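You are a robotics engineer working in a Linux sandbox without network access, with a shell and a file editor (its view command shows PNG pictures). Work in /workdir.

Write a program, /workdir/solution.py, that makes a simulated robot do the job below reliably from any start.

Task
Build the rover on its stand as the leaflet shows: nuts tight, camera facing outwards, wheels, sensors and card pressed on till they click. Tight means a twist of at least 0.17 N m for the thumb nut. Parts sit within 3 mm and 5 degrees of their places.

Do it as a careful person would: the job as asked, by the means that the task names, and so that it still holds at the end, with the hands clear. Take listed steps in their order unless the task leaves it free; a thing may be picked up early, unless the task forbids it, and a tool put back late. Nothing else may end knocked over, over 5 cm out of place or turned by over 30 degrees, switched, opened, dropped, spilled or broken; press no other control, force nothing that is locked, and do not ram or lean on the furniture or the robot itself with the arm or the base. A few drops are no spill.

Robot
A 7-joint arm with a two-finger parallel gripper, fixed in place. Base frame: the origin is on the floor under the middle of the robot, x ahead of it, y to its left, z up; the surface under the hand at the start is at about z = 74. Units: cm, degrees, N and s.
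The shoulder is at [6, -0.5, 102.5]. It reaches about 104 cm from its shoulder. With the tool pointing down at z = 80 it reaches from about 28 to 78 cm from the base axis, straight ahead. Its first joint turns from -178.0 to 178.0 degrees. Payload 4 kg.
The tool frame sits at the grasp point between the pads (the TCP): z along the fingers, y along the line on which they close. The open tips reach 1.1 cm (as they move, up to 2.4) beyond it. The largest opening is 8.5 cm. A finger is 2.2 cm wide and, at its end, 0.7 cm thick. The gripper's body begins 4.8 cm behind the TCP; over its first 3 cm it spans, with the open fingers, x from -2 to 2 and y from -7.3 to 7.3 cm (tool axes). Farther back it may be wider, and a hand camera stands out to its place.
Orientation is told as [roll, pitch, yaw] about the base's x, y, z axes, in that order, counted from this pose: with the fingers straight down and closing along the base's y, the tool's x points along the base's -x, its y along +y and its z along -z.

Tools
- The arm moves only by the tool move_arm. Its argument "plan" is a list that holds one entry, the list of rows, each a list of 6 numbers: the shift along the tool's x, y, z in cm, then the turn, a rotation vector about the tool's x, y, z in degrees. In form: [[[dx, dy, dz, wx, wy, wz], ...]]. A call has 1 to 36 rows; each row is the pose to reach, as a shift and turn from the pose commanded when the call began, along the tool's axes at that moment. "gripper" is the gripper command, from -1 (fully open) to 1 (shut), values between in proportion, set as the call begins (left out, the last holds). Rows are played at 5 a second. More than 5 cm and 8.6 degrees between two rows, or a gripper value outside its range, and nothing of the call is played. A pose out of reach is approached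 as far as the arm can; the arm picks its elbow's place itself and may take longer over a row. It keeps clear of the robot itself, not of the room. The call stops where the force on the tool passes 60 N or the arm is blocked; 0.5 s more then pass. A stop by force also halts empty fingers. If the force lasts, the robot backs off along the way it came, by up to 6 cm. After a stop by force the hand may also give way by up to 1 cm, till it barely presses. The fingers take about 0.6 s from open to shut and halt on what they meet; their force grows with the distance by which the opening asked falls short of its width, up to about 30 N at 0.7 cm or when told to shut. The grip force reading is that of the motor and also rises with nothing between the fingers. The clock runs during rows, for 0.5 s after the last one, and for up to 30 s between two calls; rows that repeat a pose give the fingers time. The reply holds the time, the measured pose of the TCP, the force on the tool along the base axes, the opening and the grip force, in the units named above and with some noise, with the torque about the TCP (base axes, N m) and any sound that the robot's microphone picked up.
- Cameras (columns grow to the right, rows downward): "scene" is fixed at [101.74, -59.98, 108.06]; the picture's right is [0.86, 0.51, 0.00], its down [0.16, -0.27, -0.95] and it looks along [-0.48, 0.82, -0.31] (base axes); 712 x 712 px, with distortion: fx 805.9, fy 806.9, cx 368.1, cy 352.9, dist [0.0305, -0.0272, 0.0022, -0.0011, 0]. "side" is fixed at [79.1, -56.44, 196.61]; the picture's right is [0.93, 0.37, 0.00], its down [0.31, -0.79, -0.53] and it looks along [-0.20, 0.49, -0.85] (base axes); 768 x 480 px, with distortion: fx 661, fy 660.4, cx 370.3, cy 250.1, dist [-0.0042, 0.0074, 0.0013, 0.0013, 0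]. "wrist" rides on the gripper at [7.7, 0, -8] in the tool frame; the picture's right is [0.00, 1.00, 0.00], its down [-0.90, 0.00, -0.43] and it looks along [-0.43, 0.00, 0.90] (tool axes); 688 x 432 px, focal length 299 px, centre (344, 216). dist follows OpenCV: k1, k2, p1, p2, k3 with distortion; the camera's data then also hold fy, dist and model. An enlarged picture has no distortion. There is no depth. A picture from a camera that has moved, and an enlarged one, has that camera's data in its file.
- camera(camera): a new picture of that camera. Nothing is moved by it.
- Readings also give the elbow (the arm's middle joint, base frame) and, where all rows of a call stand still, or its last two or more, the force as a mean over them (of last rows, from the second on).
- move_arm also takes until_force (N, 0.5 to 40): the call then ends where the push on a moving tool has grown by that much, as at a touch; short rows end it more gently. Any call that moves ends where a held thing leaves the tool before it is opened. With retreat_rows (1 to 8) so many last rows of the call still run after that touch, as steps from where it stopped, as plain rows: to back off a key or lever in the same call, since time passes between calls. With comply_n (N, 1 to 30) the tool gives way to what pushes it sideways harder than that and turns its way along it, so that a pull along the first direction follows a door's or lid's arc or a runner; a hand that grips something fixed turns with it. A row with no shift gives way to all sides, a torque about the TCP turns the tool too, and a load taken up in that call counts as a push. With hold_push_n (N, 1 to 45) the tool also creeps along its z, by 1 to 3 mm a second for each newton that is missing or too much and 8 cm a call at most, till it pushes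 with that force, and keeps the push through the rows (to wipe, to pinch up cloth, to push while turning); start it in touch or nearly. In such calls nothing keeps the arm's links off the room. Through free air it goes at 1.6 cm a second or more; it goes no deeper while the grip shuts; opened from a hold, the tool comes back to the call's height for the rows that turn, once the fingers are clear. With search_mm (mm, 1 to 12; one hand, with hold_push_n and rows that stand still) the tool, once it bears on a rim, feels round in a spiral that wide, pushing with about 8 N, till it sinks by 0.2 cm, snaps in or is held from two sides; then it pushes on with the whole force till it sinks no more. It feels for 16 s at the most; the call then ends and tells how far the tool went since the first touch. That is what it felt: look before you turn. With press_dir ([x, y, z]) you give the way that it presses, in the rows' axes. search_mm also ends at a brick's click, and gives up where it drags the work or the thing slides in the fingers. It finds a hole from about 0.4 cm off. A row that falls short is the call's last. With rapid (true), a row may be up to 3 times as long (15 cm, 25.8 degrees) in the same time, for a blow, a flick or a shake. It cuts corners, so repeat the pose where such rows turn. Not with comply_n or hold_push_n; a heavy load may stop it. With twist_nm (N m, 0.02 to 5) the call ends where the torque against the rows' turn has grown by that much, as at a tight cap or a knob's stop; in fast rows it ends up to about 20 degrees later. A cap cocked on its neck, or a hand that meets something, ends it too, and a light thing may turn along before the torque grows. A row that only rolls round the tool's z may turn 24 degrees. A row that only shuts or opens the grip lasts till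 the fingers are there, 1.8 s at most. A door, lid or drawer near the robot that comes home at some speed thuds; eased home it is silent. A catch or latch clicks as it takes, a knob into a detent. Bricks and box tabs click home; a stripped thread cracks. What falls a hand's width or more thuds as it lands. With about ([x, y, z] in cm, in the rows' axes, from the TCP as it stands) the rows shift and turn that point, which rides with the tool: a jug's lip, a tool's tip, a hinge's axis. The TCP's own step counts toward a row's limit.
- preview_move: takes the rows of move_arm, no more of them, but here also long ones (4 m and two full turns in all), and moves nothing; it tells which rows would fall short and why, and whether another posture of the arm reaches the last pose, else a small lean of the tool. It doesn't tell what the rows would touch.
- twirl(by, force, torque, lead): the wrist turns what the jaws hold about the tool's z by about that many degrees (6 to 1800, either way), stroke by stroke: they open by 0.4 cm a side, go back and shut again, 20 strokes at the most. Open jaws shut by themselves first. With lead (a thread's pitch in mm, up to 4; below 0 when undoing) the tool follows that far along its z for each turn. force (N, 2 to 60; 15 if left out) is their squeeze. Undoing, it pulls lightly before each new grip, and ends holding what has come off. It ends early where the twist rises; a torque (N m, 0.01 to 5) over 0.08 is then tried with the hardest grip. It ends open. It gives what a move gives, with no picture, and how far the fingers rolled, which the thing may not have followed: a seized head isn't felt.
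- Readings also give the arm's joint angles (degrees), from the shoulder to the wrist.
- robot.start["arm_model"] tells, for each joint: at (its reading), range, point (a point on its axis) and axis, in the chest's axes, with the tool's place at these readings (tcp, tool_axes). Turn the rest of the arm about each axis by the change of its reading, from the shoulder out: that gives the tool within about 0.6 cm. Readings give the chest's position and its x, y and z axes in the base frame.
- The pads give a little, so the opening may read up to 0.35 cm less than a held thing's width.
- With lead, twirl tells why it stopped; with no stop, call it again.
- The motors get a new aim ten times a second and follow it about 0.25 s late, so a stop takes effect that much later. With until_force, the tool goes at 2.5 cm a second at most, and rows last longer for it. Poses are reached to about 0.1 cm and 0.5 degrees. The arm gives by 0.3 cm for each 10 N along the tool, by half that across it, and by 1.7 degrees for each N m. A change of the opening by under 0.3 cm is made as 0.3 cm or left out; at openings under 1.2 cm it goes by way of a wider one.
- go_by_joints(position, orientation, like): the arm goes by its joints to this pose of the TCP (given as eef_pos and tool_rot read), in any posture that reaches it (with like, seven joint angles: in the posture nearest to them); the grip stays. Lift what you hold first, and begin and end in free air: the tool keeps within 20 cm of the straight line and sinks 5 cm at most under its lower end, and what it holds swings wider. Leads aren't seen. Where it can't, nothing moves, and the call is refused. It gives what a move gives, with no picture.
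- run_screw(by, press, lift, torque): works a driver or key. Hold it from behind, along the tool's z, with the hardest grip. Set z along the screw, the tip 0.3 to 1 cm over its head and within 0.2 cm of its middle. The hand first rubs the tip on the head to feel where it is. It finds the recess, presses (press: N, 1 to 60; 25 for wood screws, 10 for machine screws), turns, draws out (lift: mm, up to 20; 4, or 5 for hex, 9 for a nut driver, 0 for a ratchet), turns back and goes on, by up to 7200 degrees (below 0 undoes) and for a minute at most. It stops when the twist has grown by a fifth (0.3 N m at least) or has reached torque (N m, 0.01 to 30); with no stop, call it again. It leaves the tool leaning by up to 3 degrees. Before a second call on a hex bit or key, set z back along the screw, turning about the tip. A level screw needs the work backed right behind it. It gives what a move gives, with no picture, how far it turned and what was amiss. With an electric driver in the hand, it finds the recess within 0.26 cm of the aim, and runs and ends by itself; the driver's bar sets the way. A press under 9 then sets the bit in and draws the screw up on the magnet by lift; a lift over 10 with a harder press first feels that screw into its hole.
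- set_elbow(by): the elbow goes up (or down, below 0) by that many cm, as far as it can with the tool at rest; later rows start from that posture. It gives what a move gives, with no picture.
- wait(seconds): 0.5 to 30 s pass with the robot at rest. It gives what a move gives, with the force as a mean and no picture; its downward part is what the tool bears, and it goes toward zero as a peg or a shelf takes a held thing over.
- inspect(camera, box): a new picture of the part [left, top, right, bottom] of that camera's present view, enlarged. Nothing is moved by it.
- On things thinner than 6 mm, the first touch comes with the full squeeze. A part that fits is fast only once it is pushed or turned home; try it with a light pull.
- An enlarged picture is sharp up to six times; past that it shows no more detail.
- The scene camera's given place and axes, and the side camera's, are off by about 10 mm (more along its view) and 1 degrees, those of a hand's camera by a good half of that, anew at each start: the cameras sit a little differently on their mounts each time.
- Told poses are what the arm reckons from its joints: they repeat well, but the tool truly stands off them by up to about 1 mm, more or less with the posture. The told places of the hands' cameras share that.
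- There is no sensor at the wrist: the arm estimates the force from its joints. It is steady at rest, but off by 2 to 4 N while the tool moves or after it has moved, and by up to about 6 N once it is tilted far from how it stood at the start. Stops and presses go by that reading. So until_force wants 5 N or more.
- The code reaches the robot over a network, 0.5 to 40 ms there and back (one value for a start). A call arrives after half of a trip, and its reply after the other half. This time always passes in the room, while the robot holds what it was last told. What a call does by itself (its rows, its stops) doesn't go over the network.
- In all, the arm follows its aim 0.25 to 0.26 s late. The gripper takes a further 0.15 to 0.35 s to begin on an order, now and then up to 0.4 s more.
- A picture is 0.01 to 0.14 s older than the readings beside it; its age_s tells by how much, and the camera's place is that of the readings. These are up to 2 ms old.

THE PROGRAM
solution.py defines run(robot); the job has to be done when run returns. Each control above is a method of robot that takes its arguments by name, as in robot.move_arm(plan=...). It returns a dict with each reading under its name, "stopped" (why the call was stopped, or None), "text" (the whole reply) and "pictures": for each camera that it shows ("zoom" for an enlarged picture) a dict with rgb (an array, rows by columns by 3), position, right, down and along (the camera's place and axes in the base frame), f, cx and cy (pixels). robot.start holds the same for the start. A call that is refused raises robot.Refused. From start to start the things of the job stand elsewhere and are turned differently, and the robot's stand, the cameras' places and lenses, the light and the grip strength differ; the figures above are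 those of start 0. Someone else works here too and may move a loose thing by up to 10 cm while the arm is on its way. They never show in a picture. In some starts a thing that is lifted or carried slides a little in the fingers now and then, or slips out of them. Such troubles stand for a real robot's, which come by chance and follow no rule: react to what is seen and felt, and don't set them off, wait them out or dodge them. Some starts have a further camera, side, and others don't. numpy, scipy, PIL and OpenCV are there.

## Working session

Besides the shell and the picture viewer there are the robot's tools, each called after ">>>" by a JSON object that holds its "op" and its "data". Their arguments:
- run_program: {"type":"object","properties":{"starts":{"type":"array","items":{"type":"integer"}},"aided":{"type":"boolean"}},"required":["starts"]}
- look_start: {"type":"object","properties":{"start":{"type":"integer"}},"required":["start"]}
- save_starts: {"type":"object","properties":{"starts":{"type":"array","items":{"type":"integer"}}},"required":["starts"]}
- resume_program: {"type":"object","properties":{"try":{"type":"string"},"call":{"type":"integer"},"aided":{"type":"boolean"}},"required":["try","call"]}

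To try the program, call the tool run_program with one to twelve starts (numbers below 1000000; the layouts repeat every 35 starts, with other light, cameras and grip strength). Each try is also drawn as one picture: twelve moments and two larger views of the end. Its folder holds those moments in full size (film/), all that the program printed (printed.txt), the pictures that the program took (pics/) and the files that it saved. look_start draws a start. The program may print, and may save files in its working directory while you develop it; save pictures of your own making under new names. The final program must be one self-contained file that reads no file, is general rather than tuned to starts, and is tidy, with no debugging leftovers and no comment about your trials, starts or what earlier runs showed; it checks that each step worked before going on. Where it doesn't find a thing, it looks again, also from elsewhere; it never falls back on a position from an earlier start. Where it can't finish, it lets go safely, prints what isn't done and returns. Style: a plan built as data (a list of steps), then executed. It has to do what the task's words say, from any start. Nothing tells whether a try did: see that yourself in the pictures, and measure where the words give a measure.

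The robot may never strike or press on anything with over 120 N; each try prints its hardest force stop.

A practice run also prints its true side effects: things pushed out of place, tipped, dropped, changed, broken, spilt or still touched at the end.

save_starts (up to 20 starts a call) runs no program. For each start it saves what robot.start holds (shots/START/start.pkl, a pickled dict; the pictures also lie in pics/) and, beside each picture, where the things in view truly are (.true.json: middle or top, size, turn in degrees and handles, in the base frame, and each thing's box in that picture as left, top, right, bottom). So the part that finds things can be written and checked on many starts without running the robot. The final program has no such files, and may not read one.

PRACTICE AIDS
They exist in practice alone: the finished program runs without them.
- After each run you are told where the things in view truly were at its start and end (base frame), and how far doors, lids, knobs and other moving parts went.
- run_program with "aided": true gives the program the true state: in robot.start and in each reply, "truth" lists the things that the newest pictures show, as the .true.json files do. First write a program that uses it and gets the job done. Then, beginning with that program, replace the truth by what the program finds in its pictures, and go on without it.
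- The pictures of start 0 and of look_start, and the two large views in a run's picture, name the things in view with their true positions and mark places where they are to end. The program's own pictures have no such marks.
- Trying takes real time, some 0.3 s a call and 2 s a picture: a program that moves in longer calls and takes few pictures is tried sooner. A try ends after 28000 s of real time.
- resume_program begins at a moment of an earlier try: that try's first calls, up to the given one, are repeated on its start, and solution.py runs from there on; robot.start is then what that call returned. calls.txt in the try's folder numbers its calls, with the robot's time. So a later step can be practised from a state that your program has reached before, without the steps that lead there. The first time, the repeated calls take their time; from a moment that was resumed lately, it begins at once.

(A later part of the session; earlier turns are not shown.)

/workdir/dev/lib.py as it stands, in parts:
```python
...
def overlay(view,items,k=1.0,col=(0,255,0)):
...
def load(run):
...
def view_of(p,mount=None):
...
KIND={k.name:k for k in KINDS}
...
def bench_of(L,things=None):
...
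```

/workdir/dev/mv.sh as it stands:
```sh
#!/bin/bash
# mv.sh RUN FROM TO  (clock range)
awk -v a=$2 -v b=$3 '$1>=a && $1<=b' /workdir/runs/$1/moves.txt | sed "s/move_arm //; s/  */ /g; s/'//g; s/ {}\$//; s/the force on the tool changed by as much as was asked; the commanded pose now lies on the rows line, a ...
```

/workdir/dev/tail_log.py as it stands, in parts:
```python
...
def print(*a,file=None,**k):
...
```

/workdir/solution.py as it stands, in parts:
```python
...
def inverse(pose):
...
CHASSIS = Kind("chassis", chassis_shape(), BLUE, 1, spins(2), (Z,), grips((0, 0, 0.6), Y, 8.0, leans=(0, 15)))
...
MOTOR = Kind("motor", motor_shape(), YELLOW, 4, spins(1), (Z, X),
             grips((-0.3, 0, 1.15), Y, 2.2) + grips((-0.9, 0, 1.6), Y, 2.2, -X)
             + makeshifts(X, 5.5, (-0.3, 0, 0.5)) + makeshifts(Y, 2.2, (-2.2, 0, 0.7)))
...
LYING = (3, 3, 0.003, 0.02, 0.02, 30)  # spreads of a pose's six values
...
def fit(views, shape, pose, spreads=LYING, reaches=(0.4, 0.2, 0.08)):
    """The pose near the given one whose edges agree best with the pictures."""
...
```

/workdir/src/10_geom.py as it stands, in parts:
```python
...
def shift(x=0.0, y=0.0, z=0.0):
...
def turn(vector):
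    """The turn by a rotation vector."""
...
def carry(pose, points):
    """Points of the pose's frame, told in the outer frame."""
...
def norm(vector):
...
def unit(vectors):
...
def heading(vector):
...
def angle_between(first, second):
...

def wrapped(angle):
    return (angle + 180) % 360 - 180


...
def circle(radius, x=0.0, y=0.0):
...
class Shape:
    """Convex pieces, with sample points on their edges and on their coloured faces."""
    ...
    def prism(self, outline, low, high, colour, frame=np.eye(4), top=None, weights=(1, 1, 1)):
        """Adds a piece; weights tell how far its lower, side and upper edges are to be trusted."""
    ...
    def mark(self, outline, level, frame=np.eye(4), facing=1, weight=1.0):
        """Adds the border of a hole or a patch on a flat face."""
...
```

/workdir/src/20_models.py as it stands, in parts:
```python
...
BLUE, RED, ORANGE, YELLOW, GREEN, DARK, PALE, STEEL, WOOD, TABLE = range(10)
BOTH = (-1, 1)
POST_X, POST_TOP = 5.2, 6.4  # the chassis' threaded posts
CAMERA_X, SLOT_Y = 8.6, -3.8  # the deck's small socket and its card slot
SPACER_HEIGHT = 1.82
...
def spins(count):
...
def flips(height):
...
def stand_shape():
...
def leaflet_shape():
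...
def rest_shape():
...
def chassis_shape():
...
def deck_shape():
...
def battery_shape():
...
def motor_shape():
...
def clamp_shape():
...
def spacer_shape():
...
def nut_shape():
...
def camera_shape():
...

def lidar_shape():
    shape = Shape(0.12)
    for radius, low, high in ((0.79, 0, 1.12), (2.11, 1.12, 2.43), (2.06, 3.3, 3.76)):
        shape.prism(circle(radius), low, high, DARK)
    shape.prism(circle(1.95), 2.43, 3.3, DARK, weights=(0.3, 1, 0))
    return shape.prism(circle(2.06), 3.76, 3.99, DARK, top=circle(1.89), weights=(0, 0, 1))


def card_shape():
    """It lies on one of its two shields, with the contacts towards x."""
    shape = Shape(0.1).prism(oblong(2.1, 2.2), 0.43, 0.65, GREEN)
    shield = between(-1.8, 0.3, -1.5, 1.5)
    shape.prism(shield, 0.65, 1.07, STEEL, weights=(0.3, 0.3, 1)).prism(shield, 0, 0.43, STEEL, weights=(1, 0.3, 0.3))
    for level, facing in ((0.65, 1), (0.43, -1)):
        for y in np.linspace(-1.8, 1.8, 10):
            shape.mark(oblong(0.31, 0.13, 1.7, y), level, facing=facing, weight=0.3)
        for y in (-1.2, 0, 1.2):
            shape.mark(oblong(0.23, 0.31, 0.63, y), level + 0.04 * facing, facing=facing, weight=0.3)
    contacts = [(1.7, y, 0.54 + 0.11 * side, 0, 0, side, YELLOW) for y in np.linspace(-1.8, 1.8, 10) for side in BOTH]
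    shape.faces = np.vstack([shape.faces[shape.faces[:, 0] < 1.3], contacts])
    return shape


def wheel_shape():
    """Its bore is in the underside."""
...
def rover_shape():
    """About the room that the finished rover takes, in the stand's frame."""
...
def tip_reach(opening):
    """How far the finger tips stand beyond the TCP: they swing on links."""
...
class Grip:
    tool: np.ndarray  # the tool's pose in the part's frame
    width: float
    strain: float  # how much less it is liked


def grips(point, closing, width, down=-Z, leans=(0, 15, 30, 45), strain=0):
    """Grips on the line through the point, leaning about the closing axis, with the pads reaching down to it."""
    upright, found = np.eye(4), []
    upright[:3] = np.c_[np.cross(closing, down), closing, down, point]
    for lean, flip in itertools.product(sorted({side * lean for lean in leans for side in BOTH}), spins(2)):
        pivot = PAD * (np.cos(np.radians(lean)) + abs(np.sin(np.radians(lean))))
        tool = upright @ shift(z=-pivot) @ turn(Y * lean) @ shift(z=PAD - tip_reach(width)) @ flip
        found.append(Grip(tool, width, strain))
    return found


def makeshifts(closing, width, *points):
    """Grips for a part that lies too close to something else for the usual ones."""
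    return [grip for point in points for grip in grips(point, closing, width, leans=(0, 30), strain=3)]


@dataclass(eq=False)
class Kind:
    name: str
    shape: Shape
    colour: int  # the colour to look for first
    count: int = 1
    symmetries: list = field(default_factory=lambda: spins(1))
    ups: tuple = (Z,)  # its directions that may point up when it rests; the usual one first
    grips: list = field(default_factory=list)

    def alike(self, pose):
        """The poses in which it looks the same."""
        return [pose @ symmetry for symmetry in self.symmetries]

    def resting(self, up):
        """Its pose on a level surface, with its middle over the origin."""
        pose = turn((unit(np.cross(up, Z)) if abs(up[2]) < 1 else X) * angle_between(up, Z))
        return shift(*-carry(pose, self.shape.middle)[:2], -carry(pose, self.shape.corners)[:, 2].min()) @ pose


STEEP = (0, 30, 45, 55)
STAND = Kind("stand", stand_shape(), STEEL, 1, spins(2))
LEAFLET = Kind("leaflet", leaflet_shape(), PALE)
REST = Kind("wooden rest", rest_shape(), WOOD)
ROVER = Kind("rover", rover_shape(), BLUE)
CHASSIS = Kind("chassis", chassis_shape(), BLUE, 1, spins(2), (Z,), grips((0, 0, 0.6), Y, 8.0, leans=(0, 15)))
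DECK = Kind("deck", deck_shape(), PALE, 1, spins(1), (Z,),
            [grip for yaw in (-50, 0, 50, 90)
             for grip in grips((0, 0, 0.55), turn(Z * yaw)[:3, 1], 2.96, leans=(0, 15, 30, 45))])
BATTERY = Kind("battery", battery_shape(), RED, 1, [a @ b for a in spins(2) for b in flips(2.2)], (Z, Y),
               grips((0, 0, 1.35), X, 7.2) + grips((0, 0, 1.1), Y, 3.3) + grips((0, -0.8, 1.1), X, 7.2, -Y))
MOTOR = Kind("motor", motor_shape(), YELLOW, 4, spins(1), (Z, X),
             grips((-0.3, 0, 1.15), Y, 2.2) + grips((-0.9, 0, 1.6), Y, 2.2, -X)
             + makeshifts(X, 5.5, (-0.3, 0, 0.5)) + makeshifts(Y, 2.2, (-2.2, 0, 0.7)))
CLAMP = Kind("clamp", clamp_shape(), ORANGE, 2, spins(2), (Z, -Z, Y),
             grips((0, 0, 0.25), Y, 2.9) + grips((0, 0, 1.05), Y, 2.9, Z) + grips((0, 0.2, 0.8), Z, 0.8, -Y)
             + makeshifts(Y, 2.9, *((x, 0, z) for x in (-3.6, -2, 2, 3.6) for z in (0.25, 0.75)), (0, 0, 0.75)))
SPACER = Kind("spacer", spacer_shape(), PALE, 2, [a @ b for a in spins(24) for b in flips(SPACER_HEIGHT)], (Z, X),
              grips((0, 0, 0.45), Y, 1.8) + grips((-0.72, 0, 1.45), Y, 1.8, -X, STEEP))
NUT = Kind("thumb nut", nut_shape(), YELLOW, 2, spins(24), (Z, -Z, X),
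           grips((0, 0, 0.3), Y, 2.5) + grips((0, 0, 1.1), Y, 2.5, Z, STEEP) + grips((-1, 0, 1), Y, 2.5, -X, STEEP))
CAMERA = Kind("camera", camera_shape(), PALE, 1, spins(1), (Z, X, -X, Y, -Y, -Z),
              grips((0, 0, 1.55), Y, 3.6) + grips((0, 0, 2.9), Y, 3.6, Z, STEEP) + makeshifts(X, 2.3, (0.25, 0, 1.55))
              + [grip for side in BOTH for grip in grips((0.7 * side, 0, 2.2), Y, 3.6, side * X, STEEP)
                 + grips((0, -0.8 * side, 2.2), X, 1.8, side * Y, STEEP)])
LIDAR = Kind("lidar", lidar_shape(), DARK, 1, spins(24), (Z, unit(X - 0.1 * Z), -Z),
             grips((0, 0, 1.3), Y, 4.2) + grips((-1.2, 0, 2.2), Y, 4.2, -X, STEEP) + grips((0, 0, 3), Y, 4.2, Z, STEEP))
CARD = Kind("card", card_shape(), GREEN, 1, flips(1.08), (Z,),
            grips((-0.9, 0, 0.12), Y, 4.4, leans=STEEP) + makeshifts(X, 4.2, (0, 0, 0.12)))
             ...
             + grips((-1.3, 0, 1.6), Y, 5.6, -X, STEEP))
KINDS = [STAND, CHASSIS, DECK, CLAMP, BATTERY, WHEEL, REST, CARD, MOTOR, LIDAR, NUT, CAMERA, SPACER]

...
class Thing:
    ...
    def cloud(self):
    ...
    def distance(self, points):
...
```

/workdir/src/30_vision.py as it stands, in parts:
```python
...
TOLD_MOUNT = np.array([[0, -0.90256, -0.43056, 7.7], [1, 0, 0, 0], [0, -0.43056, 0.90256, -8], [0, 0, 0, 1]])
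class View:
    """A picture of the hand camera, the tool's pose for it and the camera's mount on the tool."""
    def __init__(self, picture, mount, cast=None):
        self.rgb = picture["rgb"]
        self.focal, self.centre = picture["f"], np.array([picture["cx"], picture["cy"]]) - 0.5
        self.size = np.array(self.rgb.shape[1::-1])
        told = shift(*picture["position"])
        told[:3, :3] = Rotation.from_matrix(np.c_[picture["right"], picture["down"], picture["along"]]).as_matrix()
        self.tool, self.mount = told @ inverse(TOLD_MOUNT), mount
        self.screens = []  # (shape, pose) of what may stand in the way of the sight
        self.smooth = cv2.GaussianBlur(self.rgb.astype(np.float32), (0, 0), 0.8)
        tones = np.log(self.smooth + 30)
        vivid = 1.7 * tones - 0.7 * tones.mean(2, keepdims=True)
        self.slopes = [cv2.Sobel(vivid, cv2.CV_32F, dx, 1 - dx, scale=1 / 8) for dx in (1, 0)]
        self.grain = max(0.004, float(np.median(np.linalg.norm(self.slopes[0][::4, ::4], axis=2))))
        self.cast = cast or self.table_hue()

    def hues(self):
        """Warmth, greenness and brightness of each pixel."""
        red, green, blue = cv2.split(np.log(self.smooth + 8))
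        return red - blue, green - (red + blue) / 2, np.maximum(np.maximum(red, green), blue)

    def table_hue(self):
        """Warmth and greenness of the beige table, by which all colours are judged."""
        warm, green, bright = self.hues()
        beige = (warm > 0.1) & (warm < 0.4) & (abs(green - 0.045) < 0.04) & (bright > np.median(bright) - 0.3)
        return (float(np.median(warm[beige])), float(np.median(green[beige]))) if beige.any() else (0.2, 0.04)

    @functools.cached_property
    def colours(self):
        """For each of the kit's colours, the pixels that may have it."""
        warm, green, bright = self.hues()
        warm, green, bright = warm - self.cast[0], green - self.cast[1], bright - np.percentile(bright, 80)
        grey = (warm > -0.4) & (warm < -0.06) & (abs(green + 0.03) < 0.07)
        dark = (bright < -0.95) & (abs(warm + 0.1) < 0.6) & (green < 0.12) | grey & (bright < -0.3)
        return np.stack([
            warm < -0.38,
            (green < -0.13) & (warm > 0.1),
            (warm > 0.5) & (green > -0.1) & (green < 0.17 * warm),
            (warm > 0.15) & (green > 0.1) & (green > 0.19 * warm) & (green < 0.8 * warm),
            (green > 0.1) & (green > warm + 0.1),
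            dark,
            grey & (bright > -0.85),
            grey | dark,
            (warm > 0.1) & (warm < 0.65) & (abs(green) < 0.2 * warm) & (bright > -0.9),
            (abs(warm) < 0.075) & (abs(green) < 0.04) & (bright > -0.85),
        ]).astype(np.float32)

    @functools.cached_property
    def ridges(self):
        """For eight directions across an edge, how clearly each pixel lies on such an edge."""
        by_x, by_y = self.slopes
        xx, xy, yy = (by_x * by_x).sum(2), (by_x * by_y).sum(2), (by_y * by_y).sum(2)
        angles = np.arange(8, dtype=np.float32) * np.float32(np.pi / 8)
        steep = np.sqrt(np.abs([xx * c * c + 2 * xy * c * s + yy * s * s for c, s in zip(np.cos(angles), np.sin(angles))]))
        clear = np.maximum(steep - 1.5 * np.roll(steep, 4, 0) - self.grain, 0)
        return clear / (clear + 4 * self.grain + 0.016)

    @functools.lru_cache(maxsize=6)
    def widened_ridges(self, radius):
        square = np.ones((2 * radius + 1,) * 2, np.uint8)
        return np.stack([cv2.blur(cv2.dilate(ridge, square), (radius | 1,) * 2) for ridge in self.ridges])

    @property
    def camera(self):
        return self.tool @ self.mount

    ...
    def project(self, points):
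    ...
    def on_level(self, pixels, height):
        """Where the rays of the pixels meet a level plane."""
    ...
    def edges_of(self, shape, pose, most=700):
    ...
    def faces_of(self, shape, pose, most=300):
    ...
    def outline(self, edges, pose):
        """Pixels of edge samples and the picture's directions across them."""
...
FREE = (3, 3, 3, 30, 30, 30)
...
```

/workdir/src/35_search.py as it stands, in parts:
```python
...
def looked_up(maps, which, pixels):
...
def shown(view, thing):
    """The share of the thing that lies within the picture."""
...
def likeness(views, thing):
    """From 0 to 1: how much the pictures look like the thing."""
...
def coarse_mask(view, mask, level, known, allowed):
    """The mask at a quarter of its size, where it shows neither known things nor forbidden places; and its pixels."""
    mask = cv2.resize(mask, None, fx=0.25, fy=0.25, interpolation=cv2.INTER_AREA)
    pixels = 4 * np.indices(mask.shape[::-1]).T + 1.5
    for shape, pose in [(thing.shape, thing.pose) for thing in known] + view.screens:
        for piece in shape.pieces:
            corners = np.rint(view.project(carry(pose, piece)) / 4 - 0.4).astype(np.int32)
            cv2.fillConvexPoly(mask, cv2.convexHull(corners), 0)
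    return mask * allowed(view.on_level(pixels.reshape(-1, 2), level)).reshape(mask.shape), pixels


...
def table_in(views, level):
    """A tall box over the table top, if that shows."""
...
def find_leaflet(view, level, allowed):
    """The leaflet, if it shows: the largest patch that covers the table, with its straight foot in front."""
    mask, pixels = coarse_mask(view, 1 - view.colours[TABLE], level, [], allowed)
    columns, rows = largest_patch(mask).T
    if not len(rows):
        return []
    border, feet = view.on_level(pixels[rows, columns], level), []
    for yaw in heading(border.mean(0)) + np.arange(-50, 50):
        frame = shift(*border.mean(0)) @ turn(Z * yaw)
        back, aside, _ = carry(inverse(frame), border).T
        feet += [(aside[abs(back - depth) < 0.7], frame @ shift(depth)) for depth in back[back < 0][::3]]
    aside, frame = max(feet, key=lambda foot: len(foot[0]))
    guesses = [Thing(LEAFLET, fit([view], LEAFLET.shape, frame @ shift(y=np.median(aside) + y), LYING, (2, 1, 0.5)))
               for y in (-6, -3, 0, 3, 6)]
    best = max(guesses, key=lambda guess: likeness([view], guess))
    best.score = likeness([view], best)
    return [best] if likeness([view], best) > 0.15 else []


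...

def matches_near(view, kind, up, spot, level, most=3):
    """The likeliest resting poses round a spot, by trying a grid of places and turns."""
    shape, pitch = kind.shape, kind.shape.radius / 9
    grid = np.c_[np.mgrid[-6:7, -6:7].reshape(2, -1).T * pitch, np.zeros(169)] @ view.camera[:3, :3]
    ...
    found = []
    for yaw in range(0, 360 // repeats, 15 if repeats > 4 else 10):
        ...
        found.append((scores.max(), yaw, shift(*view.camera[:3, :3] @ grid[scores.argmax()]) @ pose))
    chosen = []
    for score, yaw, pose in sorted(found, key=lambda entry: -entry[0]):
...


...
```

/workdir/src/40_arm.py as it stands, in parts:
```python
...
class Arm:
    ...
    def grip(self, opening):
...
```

View /tmp/a.png

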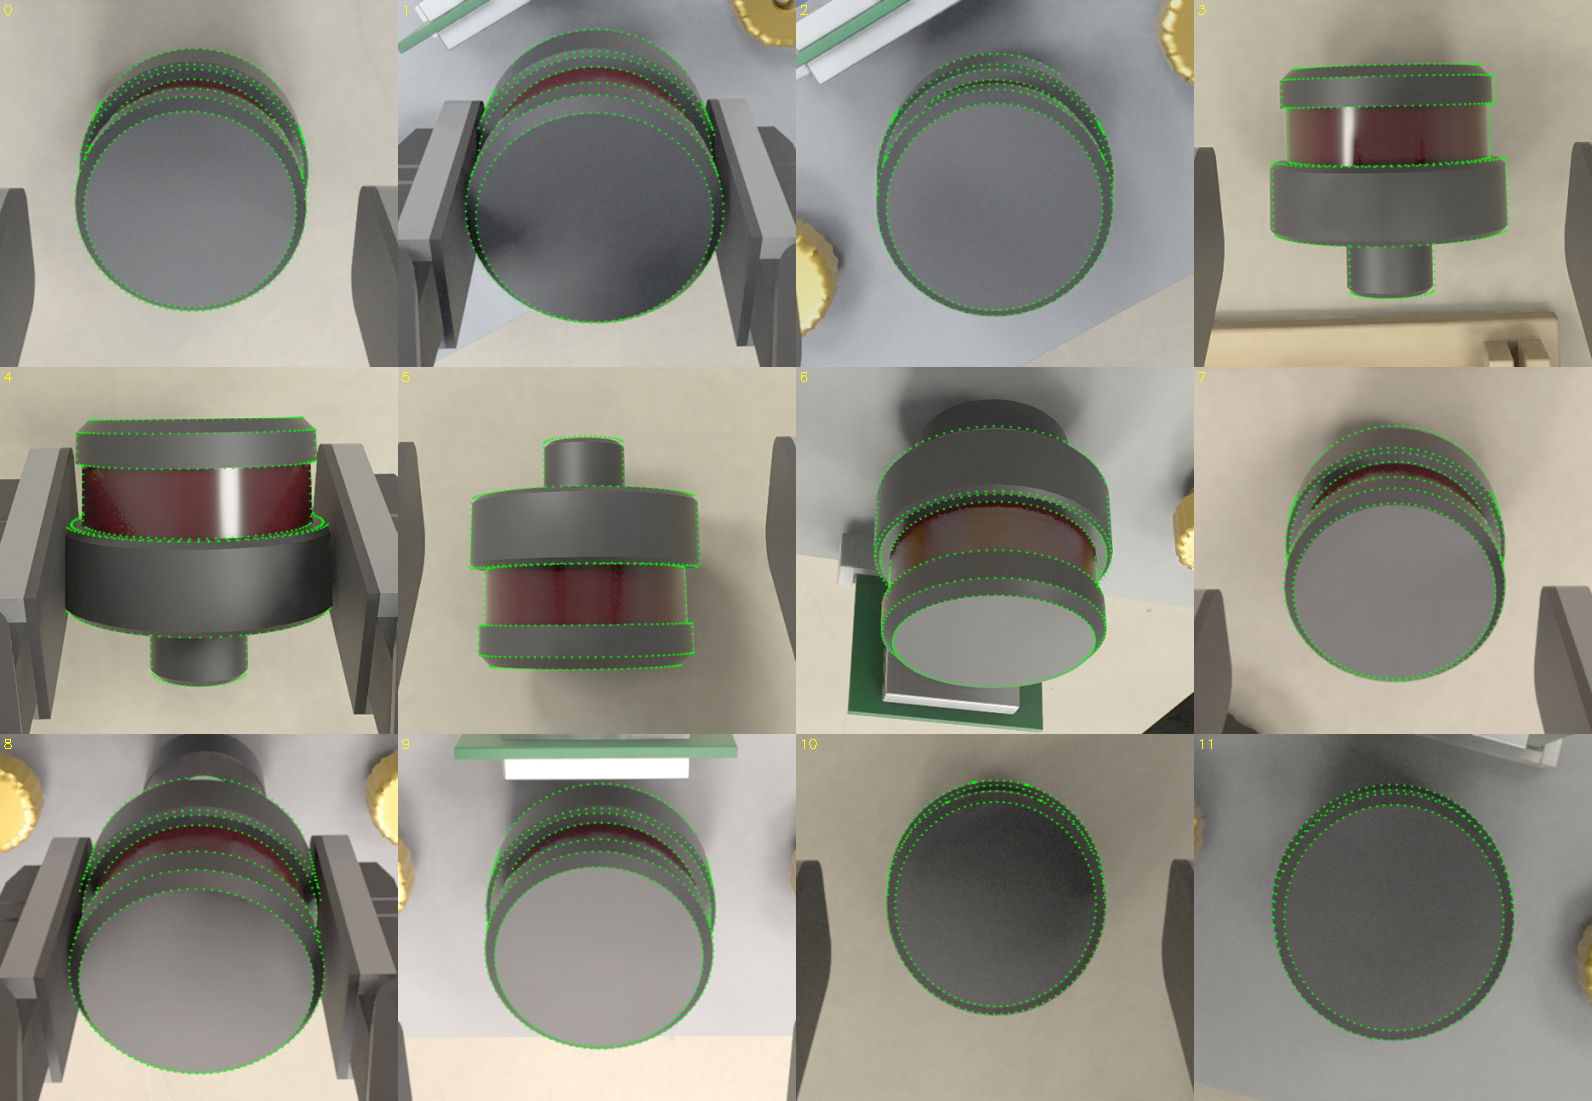

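```bash
cd /workdir; tail -n 22 runs/022_start75/log.txt | cut -c1-110; bash dev/mv.sh 022_start75 635 670 | cut -c1-330 | tail -12
```

```text
  [91] check_grasp motor p75 0.62 [-0.01  0.01  0.    0.    0.01  0.09]
  [93] take motor p77 0.58 [ 0.02  0.02 -0.   -0.   -0.   -0.05]
  [94] pick motor p78 0.58 [ 0.01 -0.01 -0.   -0.    0.    0.14]
  [95] check_grasp motor p79 0.63 [ 0.02  0.    0.    0.   -0.01  0.03]
  [96] line_up chassis p80 0.52 [-0.01  0.03  0.05 -0.    0.    0.04]
motor in its pocket: the arm did not arrive: stopped in row 3: the force on the tool changed by as much as was
  [97] check_grasp motor p81 0.59 [-0.01  0.    0.    0.   -0.   -0.02]
  [99] take motor p83 0.58 [ 0.01  0.02 -0.   -0.   -0.   -0.03]
  [100] pick motor p84 0.57 [-0.01 -0.01  0.   -0.    0.    0.07]
  [101] check_grasp motor p85 0.62 [-0.02 -0.   -0.   -0.   -0.03  0.03]
  [102] line_up chassis p86 0.50 [0.01 0.02 0.04 0.   0.   0.04]
motor in its pocket: the arm did not arrive: stopped in row 3: the force on the tool changed by as much as was
  [103] check_grasp motor p87 0.64 [-0.02  0.    0.   -0.    0.01  0.02]
  [105] take motor p89 0.56 [ 0.01  0.02 -0.   -0.   -0.   -0.25]
  [106] pick motor p90 0.57 [ 0.01 -0.01 -0.   -0.    0.    0.16]
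  [107] check_grasp motor p91 0.62 [ 0.01  0.01  0.    0.    0.01 -0.34]
  [108] line_up chassis p92 0.56 [-0.    0.04  0.05 -0.    0.    0.01]
    lay False short 0.26 clicks 0 t 655.8 lean 15
  [109] check_grasp motor p93 0.68 [ -0.15  -0.01  -0.29  -0.14 -15.86  -0.24]
  [110] line_up chassis p94 0.09 [-0.39  0.25  0.01  0.   -0.    0.18]
motor in its pocket: the arm did not arrive: stopped in row 4: the force on the tool changed by as much as was
FAILED it failed again and again
636.5 enter {plan: 11, until_force: 6} err [ 0.11 -0.04 0.9 0.17 -0.19 -0.07] F [-0.5, -1.2, -1.1] w 2.21 26.0 {stopped: "stopped in row 9: FORCE"}
653.8 enter {plan: 2, hold_push_n: 9, search_mm: 2.5, press_dir: [-0.14, 0.0, 0.99]} err [ 0.1 -0.18 -0.49 -0.15 -0.28 -0.67] F [-1.2, -5.6, 8.9] w 2.21 26.4 {the tool went since the first touch: [0.07, -0.17, -0.4]}
655.8 enter {plan: 10, until_force: 6} err [ 0. -0.01 0.99 -0.35 -0.21 -0.33] F [-1.6, 0.1, 0.6] w 2.21 26.1 {stopped: "stopped in row 4: FORCE"}
657.9 mount {plan: 7} err [ 0.1 0.08 -0.06 0.14 0. 0.03] F [-2.0, -1.7, -5.0] w 2.21 25.9
659.1 travel {plan: 2} err [ 0.08 -0.01 0.07 0.14 0.14 -0.1 ] F [1.1, -0.5, -1.9] w 2.21 26.0
660.2 travel {plan: 2} err [ 0.1 -0.03 -0.09 0.03 0.23 0.04] F [0.8, -1.5, 1.5] w 2.21 26.0
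661.8 travel {plan: 5} err [ 0.09 -0.05 -0. 0.03 0.23 -0.06] F [0.0, 1.3, -0.3] w 2.21 25.2
664.3 line_up {plan: 4, until_force: 6} err [ 0.07 0.05 -0.02 0.11 0.38 0.1 ] F [-1.1, -0.6, -1.5] w 2.21 26.2 {stopped: "stopped in row 4: FORCE"}
```

```bash
cd /workdir; grep -n "motor in its pocket" -A1 runs/021_start41/solution.py | head -4; grep -A5 "def motor_shape" runs/021_start41/solution.py;  for r in 021_start35 021_start36 021_start37 021_start39 021_start40 021_start41; do awk '/==/{t=$3} /lay /{printf "%s:%s%s ", substr(t,1,3),($2=="True"?"":"FAIL"),$4} END{print ""}' runs/$r/log.txt; done; cd dev; cat > t2.py <<'E'
from lib import *
for r in ['021_start%d'%s for s in (35,36,37,39,40,41)]+['022_start%d'%s for s in (47,70,75,87)]:
    L=load(r); out=[]
    for f in L['fits']:
        if f['kind']=='motor' and f['who']=='verify' and len(f['pics'])==1:
            v=view_of(L['pics'][f['pics'][0]]); ch=[p for n,p in f['things'] if n=='chassis'][0]
            sc=list(v.screens)
            v.screens=sc+[(KIND[n].shape,p) for n,p in f['things'] if n in('chassis',)]
            m=fit([v],MOTOR.shape,f['before'],LYING,(.3,.15,.07))
            v.screens=sc+[(KIND[n].shape,p) for n,p in f['things'] if n in('motor','battery')]+[(MOTOR.shape,m)]
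            c=fit([v],CHASSIS.shape,ch,(.1,.1,.003,.02,.02,.3),(.3,.15,.07))
            q=(inverse(c)@m)[:2,3]; out.append((round(abs(q[0])-5.2,2),round(abs(q[1]),2)))
    print(r,np.array(out).tolist())
E
python t2.py
```

```text
1420:    *(Step("motor in its pocket", "lay", MOTOR, CHASSIS,
1421-           [shift(end * POST_X, side * 4.13, 0.4) @ turn(Z * side * 90)], 1.3) for end, side in CORNERS),
def motor_shape():
    shape = Shape(0.1).prism(oblong(0.885, 1.07), 0.03, 2.17, YELLOW)
    for radius, start, end, colour in ((1.1, -3.1, -2.7, DARK), (1.1, -2.7, -0.885, STEEL),
                                       (0.4, 0.885, 1.47, STEEL), (0.25, 1.47, 2.43, STEEL)):
        shape.prism(circle(radius, 0, 1.1), start, end, colour, ALONG_X, weights=(0.7, 1, 0.7))
    return shape
cha:0.02 bat:0.02 mot:-0.01 mot:FAIL1.27 mot:FAIL1.27 mot:FAIL1.25 mot:-0.05 mot:-0.06 mot:0.03 cla:0.07 cla:0.04 spa:FAIL2.64 spa:FAIL2.66 spa:FAIL2.75 spa:FAIL2.69 spa:0.02 spa:0.01 dec:0.08 
cha:0.02 bat:-0.01 mot:0.03 mot:0.14 mot:FAIL1.16 mot:-0.12 mot:0.04 cla:0.08 cla:-0.02 
cha:0.04 bat:0.02 mot:0.07 mot:0.08 mot:0.05 mot:FAIL1.29 mot:0.0 
cha:0.11 bat:FAIL1.34 bat:0.11 mot:0.08 mot:0.04 mot:0.06 mot:0.07 cla:-0.04 cla:0.0 spa:0.03 spa:0.03 dec:0.05 
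cha:0.1 bat:0.14 mot:0.04 mot:FAIL1.31 mot:-0.01 mot:0.06 mot:-0.0 cla:0.0 cla:-0.04 
cha:0.05 bat:0.07 mot:0.06 mot:FAIL1.2 mot:FAIL1.14 mot:0.11 mot:-0.03 mot:FAIL1.3 mot:0.1 cla:0.04 cla:0.04 spa:-0.02 spa:-0.06 dec:0.07 
021_start35 [[-0.01, 4.13], [-0.02, 4.13], [-0.04, 4.17], [-0.01, 4.1]]
021_start36 [[-0.04, 4.13], [0.02, 4.06], [0.02, 4.14], [0.0, 4.08]]
021_start37 [[-0.02, 4.05], [-0.02, 4.17], [0.01, 4.12], [0.03, 4.15]]
021_start39 [[0.01, 4.14], [-0.05, 4.07], [-0.04, 4.16], [-0.01, 4.08]]
021_start40 [[-0.02, 4.09], [-0.0, 4.1], [0.03, 4.15], [0.01, 4.12]]
021_start41 [[-0.03, 4.11], [-0.04, 4.09], [0.04, 4.15], [0.01, 4.13]]
022_start47 [[-0.01, 4.16], [-0.02, 4.05], [0.02, 4.16], [0.01, 4.15]]
022_start70 [[0.03, 4.16], [0.02, 4.14], [0.03, 4.12], [0.02, 4.15]]
022_start75 [[0.02, 4.18], [-0.02, 4.16], [-0.05, 4.14]]
022_start87 [[0.04, 4.16], [0.02, 4.14], [0.05, 4.11], [-0.0, 4.15]]
```

```bash
cd /workdir; cp -r src /tmp/src_022; python - <<'E'
def edit(path,*pairs):
    s=open(path).read()
    for old,new in pairs:
        if isinstance(old,tuple):
            a=s.index(old[0]); b=s.index(old[1],a) if old[1] else len(s); s=s[:a]+new+s[b:]
        else:
            assert s.count(old)==1,(path,old,s.count(old)); s=s.replace(old,new)
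    open(path,'w').write(s)
open('dev/ed.py','w').write('''def edit(path,*pairs):
    s=open(path).read()
    for old,new in pairs:
        if isinstance(old,tuple):
            a=s.index(old[0]); b=s.index(old[1],a) if old[1] else len(s); s=s[:a]+new+s[b:]
        else:
            assert s.count(old)==1,(path,old,s.count(old)); s=s.replace(old,new)
    open(path,'w').write(s)
''')
edit('src/10_geom.py',('''def wrapped(angle):''','''def swing(first, second):
    """The rotation vector that takes one direction to another by the shortest way."""
    axis = np.cross(first, second)
    return (unit(axis) if norm(axis) > 1e-9 else X) * angle_between(first, second)


def wrapped(angle):'''))
edit('src/20_models.py',
(("def lidar_shape","def card_shape"),'''def lidar_shape():
    shape = Shape(0.12)
    for radius, low, high in ((0.79, 0, 1.08), (2.2, 1.08, 2.37), (2.01, 3.37, 3.88)):
        shape.prism(circle(radius), low, high, DARK)
    shape.mark(circle(2.1), 2.38).prism(circle(1.91), 2.37, 3.37, DARK, weights=(1, 1, 0))
    return shape.prism(circle(2.01), 3.88, 4.08, DARK, top=circle(1.82), weights=(0, 0, 1))


'''),
('''    strain: float  # how much less it is liked
''','''    head_on: bool = False  # whether the hand comes along its fingers, not from above

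    def way_out(self, pose):
        tool = pose @ self.tool
        return -tool[:3, 2] if self.head_on else unit(Z - tool[2, 1] * tool[:3, 1])
'''),
("leans=(0, 15, 30, 45), strain=0):","leans=(0, 15, 30, 45)):"),
("Grip(tool, width, strain)","Grip(tool, width)"),
(("def makeshifts(","@dataclass(eq=False)\nclass Kind"),""),
(("    grips: list = field(default_factory=list)","KINDS = ["),'''    grips: list = field(default_factory=list)
    pinches: list = field(default_factory=list)  # (point, closing axis, width) of all places where it can be held

    def alike(self, pose):
        """The poses in which it looks the same."""
        return [pose @ symmetry for symmetry in self.symmetries]

    def resting(self, up):
        """Its pose on a level surface, with its middle over the origin."""
        pose = turn(swing(up, Z))
        return shift(*-carry(pose, self.shape.middle)[:2], -carry(pose, self.shape.corners)[:, 2].min()) @ pose

    def directions_like(self, directions):
        return np.vstack([np.array(directions) @ symmetry[:3, :3] for symmetry in self.symmetries])

    @functools.cached_property
    def aspects(self):
        """Directions, some 20 degrees apart, from which it looks different."""
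        chosen = [Z]
        for direction in unit(np.array([at for at in itertools.product(range(-6, 7), repeat=3) if any(at)])):
            if (self.directions_like(chosen) @ direction).max() < 0.94:
                chosen.append(direction)
        return chosen

    @functools.cached_property
    def makeshifts(self):
        """Grips from all sides, the deepest first, that are good for putting it down somewhere else."""
        ups = self.directions_like(self.ups)
        found = [Grip(shift(*point) @ turn(swing(Y, closing)) @ turn(Y * angle)
                      @ shift(aside, 0, depth - tip_reach(width)) @ flip, width, head_on=True)
                 for depth, aside, (point, closing, width), angle, flip
                 in itertools.product((0.8, 0.25), (0, -0.75, 0.75), self.pinches, range(0, 360, 15), spins(2))]
        return [grip for grip in found if (ups @ grip.tool[:3, 2]).min() < -0.49]


STEEP = (0, 30, 45, 55)
STAND = Kind("stand", stand_shape(), STEEL, 1, spins(2))
LEAFLET = Kind("leaflet", leaflet_shape(), PALE)
REST = Kind("wooden rest", rest_shape(), WOOD)
ROVER = Kind("rover", rover_shape(), BLUE)
CHASSIS = Kind(
    "chassis", chassis_shape(), BLUE, 1, spins(2), (Z,), grips((0, 0, 0.6), Y, 8.0, leans=(0, 15)),
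    [((0, 0, 1.3), Y, 8.0), ((POST_X, 0, 1.5), X, 1.8), ((POST_X, 0, 1.5), Y, 1.9)])
DECK = Kind(
    "deck", deck_shape(), PALE, 1, spins(1), (Z,),
    [grip for yaw in (-50, 0, 50, 90) for grip in grips((0, 0, 0.55), turn(Z * yaw)[:3, 1], 2.96)],
    [((x, 0, 1.35), spin[:3, 0], width) for x, width in ((0, 2.96), (CAMERA_X, 2.16)) for spin in spins(12)[:6]])
BATTERY = Kind(
    "battery", battery_shape(), RED, 1, [a @ b for a in spins(2) for b in flips(2.2)], (Z, Y, X),
    grips((0, 0, 1.35), X, 7.2) + grips((0, 0, 1.1), Y, 3.3) + grips((0, -0.8, 1.1), X, 7.2, -Y, STEEP)
    + grips((0.5, 0, 1.1), Y, 3.3, -X, STEEP),
    [((0, 0, 1.1), Y, 3.3), ((0, 0, 1.1), X, 7.2), ((0, 0.7, 1.1), Z, 2.0), ((2.5, 0, 1.1), Y, 3.3)])
MOTOR = Kind(
    "motor", motor_shape(), YELLOW, 4, [shift(z=1.1) @ turn(X * 90 * k) @ shift(z=-1.1) for k in range(4)], (Z, X),
    grips((-0.3, 0, 1.15), Y, 2.2) + grips((-0.9, 0, 1.6), Y, 2.2, -X),
    [((0, 0, 1.3), Y, 2.2), ((-0.3, 0, 1.1), X, 5.5)]
    + [((-2.2, 0, 1.1), turn(X * roll)[:3, 1], 2.2) for roll in (0, 30, 60)])
CLAMP = Kind(
    "clamp", clamp_shape(), ORANGE, 2, spins(2), (Z, -Z, Y, X),
    grips((0, 0, 0.25), Y, 2.9) + grips((0, 0, 1.05), Y, 2.9, Z) + grips((0, 0.2, 0.8), Z, 0.8, -Y)
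    + grips((3.4, 0, 0.25), Y, 2.9, leans=(45,)) + grips((3.4, 0, 1.05), Y, 2.9, Z, leans=(45,)),
    [((x, 0, 0.95), Y, 2.9) for x in (0, 2, 3.6)] + [((2.2, 0.6, 0.84), Z, 0.8), ((2.2, -0.6, 0.84), Z, 0.8)])
SPACER = Kind(
    "spacer", spacer_shape(), PALE, 2, [a @ b for a in spins(24) for b in flips(SPACER_HEIGHT)], (Z, X),
    grips((0, 0, 0.45), Y, 1.8) + grips((-0.72, 0, 1.45), Y, 1.8, -X, STEEP),
    [((0, 0, 1.1), Y, 1.8), ((0, 0, 0.91), Z, 1.8)])
NUT = Kind(
    "thumb nut", nut_shape(), YELLOW, 2, spins(24), (Z, -Z, X),
    grips((0, 0, 0.3), Y, 2.5) + grips((0, 0, 1.1), Y, 2.5, Z, STEEP) + grips((-1, 0, 1), Y, 2.5, -X, STEEP),
    [((0, 0, 0.9), Y, 2.5), ((0, 0, 0.65), Z, 1.3)])
CAMERA = Kind(
    "camera", camera_shape(), PALE, 1, spins(1), (Z, X, -X, Y, -Y, -Z),
    grips((0, 0, 1.55), Y, 3.6) + grips((0, 0, 2.9), Y, 3.6, Z, STEEP)
    + [grip for side in BOTH for grip in grips((-0.7 * side, 0, 2.2), Y, 3.6, -side * X, STEEP)
       + grips((0, -0.8 * side, 2.2), X, 1.8, side * Y, STEEP)],
    [((0, 0, 2.3), Y, 3.6), ((0.25, 0, 2.3), X, 2.3)])
LIDAR = Kind(
    "lidar", lidar_shape(), DARK, 1, spins(24), (Z, unit(X - 0.12 * Z), -Z),
    grips((0, 0, 1.2), Y, 4.4) + grips((-1.2, 0, 2.1), Y, 4.4, -X, STEEP) + grips((0, 0, 3), Y, 4.4, Z, STEEP),
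    [((0, 0, 1.9), Y, 4.4)])
CARD = Kind(
    "card", card_shape(), GREEN, 1, flips(1.08), (Z,), grips((-0.9, 0, 0.12), Y, 4.4, leans=STEEP),
    [((x, 0, 0.54), Y, 4.4) for x in (0, -1.3, 1.3)] + [((0, y, 0.54), X, 4.2) for y in (0, 1.3)])
WHEEL = Kind(
    "wheel", wheel_shape(), YELLOW, 4, spins(24), (Z, -Z, X),
    grips((0, 0, 0.2), Y, 5.6, leans=STEEP) + grips((0, 0, 1.6), Y, 5.6, Z, STEEP)
    + grips((-1.3, 0, 1.6), Y, 5.6, -X, STEEP),
    [((0, 0, 0.9), Y, 5.6), ((1.6, 0, 0.9), Z, 1.8)])
'''))
edit('src/30_vision.py',
('''        self.smooth = cv2.GaussianBlur(self.rgb.astype(np.float32), (0, 0), 0.8)
        tones = np.log(self.smooth + 30)
''','''        tones = np.log(self.smoothed() + 30)
'''),
(("    def hues(self):","    @functools.cached_property\n    def colours"),'''    def smoothed(self):
        return cv2.GaussianBlur(self.rgb.astype(np.float32), (0, 0), 0.8)

    def hues(self):
        """Warmth, greenness and brightness of each pixel."""
        red, green, blue = cv2.split(np.log(self.smoothed() + 8))
        return red - blue, green - (red + blue) / 2, np.maximum(np.maximum(red, green), blue)

    def table_hue(self):
        """Warmth and greenness of the table, the warmest large bright surface; all colours are judged by it."""
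        warm, green, bright = self.hues()
        lit = (bright > np.percentile(bright, 90) - 0.5) & (self.rgb.max(2) < 250)
        counts, warmths = np.histogram(warm[lit], np.arange(-0.3, 0.7, 0.02))
        beige = lit & (abs(warm - warmths[:-1][counts >= 0.3 * counts.max()].max()) < 0.06)
        return (float(np.median(warm[beige])), float(np.median(green[beige]))) if beige.any() else (0.2, 0.04)

'''),
("        ]).astype(np.float32)\n","        ])\n"),
(('        """For eight directions across','    @functools.lru_cache'),'''        """For eight directions across an edge, how clearly each pixel lies on such an edge, from 0 to 255."""
        by_x, by_y = self.slopes
        xx, xy, yy = (by_x * by_x).sum(2), (by_x * by_y).sum(2), (by_y * by_y).sum(2)
        angles = np.arange(8, dtype=np.float32) * np.float32(np.pi / 8)
        steep = [np.sqrt(abs(xx * c * c + 2 * xy * c * s + yy * s * s)) for c, s in zip(np.cos(angles), np.sin(angles))]
        clears = (np.maximum(steep[k] - 1.5 * steep[k - 4] - self.grain, 0) for k in range(8))
        return np.stack([(255 * clear / (clear + 4 * self.grain + 0.016)).astype(np.uint8) for clear in clears])

'''),
("lru_cache(maxsize=6)","lru_cache(maxsize=3)"))
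edit('src/35_search.py',
("    mask = cv2.resize(mask, None","    mask = cv2.resize(mask.astype(np.float32), None"),
("1 - view.colours[TABLE]","~view.colours[TABLE]"),
(("def matches_near(","    chosen = []"),'''def rough_scores(view, edges, faces, pose, width, pixels_of):
    """How well a shape's samples suit the picture to within so many pixels, at each place that pixels_of gives."""
    across = view.outline(edges, pose)[1]
    ways = np.rint(np.arctan2(across[:, 1], across[:, 0]) * 8 / np.pi).astype(int) % 8
    by_edges = looked_up(view.widened_ridges(round(width)), ways, pixels_of(carry(pose, edges[:, :3])))
    by_colour = looked_up(view.colours, faces[:, 6].astype(int), pixels_of(carry(pose, faces[:, :3])))
    return by_edges @ edges[:, 13] / (255 * edges[:, 13].sum()) * by_colour.mean(1)


def matches_near(view, kind, up, spot, level, most=3):
    """The likeliest resting poses round a spot, by trying a grid of places and turns."""
    shape, pitch = kind.shape, kind.shape.radius / 9
    grid = np.c_[np.mgrid[-6:7, -6:7].reshape(2, -1).T * pitch, np.zeros(169)]
    width = 0.6 * pitch * view.focal / norm(spot - view.camera[:3, 3])
    repeats = sum(np.allclose(symmetry[:3, :3] @ up, up) for symmetry in kind.symmetries)
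    found = []
    for yaw in range(0, 360 // repeats, 15 if repeats > 4 else 10):
        pose = shift(*spot[:2], level) @ turn(Z * yaw) @ kind.resting(up)
        edges, faces = view.edges_of(shape, pose, 160), view.faces_of(shape, pose, 90)
        if len(edges) >= 10 and len(faces) >= 3:
            scores = rough_scores(view, edges, faces, pose, width, lambda points: view.project(points + grid[:, None]))
            found.append((scores.max(), yaw, shift(*grid[scores.argmax()]) @ pose))
'''))
s=open('src/35_search.py').read()
s+='''

def glimpses(view, kind, height, known):
    """Rough poses at about that height, any way up, in which the picture may show a new thing; with their scores."""
    shape, eye, middle = kind.shape, view.camera[:3, 3], view.on_level(view.size / 2, height)
    explained = np.zeros(view.rgb.shape[:2], np.uint8)
    for thing in known:
        columns, rows = np.rint(view.outline(view.edges_of(thing.shape, thing.pose, 3000), thing.pose)[0]).astype(int).T
        explained[rows, columns] = 1
    view = copy.copy(view)
    view.screens, view.ridges = [], view.ridges * (1 - cv2.dilate(explained, np.ones((5, 5))))
    pitch = shape.radius / 8 * view.focal / norm(middle - eye)
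    spots = np.mgrid[:view.size[0]:pitch, :view.size[1]:pitch].reshape(2, -1).T
    promise = np.stack([cv2.blur(np.float32(mask), (round(9 * pitch),) * 2)
                        for mask in (view.colours[kind.colour], view.ridges.max(0) > 100)])
    promise = looked_up(promise, 0, spots).clip(0, 0.3) * looked_up(promise, 1, spots)
    offsets = spots[np.argsort(-promise)[:min(600, np.count_nonzero(promise > 0.003))]] - view.size / 2
    for aspect in kind.aspects if len(offsets) else ():
        facing = turn(swing(aspect, eye - middle)) @ shift(*-shape.middle)
        poses = [shift(*middle) @ turn(unit(eye - middle) * angle) @ facing for angle in range(0, 360, 12)]
        edges, faces = view.edges_of(shape, poses[0], 110), view.faces_of(shape, poses[0], 50)
        scores = np.array([rough_scores(view, edges, faces, pose, 0.7 * pitch,
                                        lambda points: view.project(points) + offsets[:, None]) for pose in poses])
        for best in np.argsort(-scores.max(1))[:3]:
            place = view.on_level(view.size / 2 + offsets[scores[best].argmax()], height)
            yield scores[best].max(), shift(*eye) @ turn(swing(middle - eye, place - eye)) @ shift(*-eye) @ poses[best]


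def rests(thing, level, known):
    """Whether the thing lies on the table or on known things, without sinking into them."""
    clearance = min([thing.cloud[:, 2].min() - level] + [other.distance(thing.cloud).min() for other in known]
                    + [thing.distance(np.vstack([other.cloud, other.middle])).min()
                       for other in known if other.kind is thing.kind])
    return -0.3 < clearance < 0.5


def find_tumbled(views, kind, level, known, least=0.3):
    """A thing of the kind that may lean on others or lie on them, if the pictures show one."""
    screened = [copy.copy(view) for view in views]
    for view in screened:
        view.screens = view.screens + [(thing.shape, thing.pose) for thing in known if shown(view, thing)]
    found = []
    for view in views:
        rough = [glimpse for height in (1.5, 5.5, 9.5) for glimpse in glimpses(view, kind, level + height, known)]
        reaches = np.geomspace(0.25 * kind.shape.radius, 0.12, 4)
        guesses = [Thing(kind, fit([view], kind.shape, pose, FREE, reaches))
                   for _, pose in sorted(rough, key=lambda glimpse: -glimpse[0])[:60]]
        for guess in sorted(guesses, key=lambda guess: -likeness([view], guess))[:8]:
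            others = [other for other in screened if shown(other, guess) > 0.5] or [view]
            ray = unit(guess.middle - view.camera[:3, 3])
            tries = [Thing(kind, fit(others, kind.shape, shift(*ray * depth) @ guess.pose, FREE, (0.6, 0.3, 0.2, 0.1)))
                     for depth in (-1.5, 0, 1.5)]
            found += [(likeness(others, thing), thing) for thing in tries if rests(thing, level, known)]
        found.sort(key=lambda entry: -entry[0])
        if found and found[0][0] > least + 0.15:
            break
    return [thing for score, thing in found[:1] if score > least]
'''
open('src/35_search.py','w').write(s)
E
cd dev; cat > t2.py <<'E'
from lib import *
import os
print({k.name:(len(k.aspects),len(k.makeshifts),len(k.grips)) for k in KINDS if k.grips})
for n in sorted(map(int,os.listdir('../shots'))):
    s=pickle.load(open(f'/workdir/shots/{n}/start.pkl','rb'))
    v=View(s['pictures']['wrist'],TOLD_MOUNT); t=table_in([v],74)
    print(n,np.round(v.cast,2),round(heading(t.middle-[6,0,0])) if t else None,end=' | ')
L=load('022_start72'); print([np.round(view_of(dict(p,cast=None)).cast,2) for p in L['pics'][:3]])
L=load('022_start99'); b=bench_of(L); ids=[i for i,p in enumerate(L['pics']) if p['clock']>83][:4]; print([(i,L['pics'][i]['f']) for i in ids])
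vs=[view_of(L['pics'][i]) for i in ids[:3]]; t0=time.time()
r=find_tumbled(vs,CHASSIS,b.level,[t for t in b.things if t.kind is not CHASSIS]); print(time.time()-t0,[(t.middle,likeness(vs,t),t.pose[:3,2]) for t in r])
cv2.imwrite('/tmp/a.png',np.hstack([overlay(v,[(t.shape,t.pose) for t in r])[:,100:-100] for v in vs]))
E
python t2.py
```

```text
{'chassis': (36, 324, 6), 'deck': (70, 1296, 56), 'clamp': (36, 1440, 50), 'battery': (18, 1152, 56), 'wheel': (8, 576, 42), 'card': (36, 1080, 14), 'motor': (20, 1248, 28), 'lidar': (8, 288, 42), 'thumb nut': (8, 576, 42), 'camera': (70, 576, 84), 'spacer': (4, 576, 28)}
0 [0.16 0.03] 18 | 1 [0.19 0.04] 17 | 2 [0.23 0.04] 16 | 3 [0.15 0.04] 20 | 4 [0.15 0.03] 12 | 5 [0.12 0.03] 39 | 6 [0.21 0.04] 16 | 7 [0.2  0.04] 66 | 8 [0.23 0.04] 48 | 9 [0.29 0.05] 24 | 10 [0.3  0.05] 16 | 11 [0.13 0.05] 23 | 12 [0.25 0.06] 25 | 13 [0.17 0.04] 10 | 14 [0.16 0.04] 41 | 15 [0.29 0.05] 22 | 16 [0.22 0.05] 37 | 17 [0.27 0.05] 23 | 18 [0.2  0.04] 2 | 19 [0.27 0.04] 16 | 20 [0.18 0.03] 13 | 21 [0.26 0.06] 18 | 22 [0.32 0.07] 35 | 23 [0.2  0.07] 17 | 24 [0.18 0.06] 20 | 25 [0.11 0.05] 20 | 26 [0.32 0.04] 35 | 27 [0.29 0.04] 19 | 28 [0.26 0.06] 24 | 29 [0.32 0.04] 41 | 30 [0.15 0.06] 20 | 31 [0.16 0.05] 29 | 32 [0.3  0.06] 23 | 33 [0.28 0.05] 14 | 34 [0.14 0.05] 27 | 46 [0.21 0.05] 11 | 72 [0.02 0.04] 14 | 1001 [0.27 0.06] 41 | 1002 [0.25 0.05] 35 | 1003 [0.12 0.05] 3 | 1004 [0.23 0.05] 24 | 1005 [0.26 0.03] 18 | 1006 [0.25 0.06] 30 | 1007 [0.27 0.04] 48 | 1008 [0.21 0.05] 29 | 1009 [0.1  0.03] 21 | 1010 [0.22 0.03] 41 | 1011 [0.23 0.04] 17 | 1012 [0.29 0.05] 21 | 1013 [0.2  0.04] 13 | 1014 [0.27 0.05] 40 | 1015 [0.16 0.04] 30 | 1016 [0.21 0.04] 24 | 1017 [0.19 0.02] 35 | 1018 [0.17 0.03] 21 | 1019 [0.17 0.06] 28 | [array([0.02, 0.04]), array([0.01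, 0.04]), array([0.02, 0.04])]
[(19, 299.3), (20, 299.3), (21, 299.3), (22, 518.7)]
8.865735054016113 [(array([39.583, 39.806, 79.272]), 0.5290366098877249, array([-0.176,  0.169,  0.97 ]))]
```

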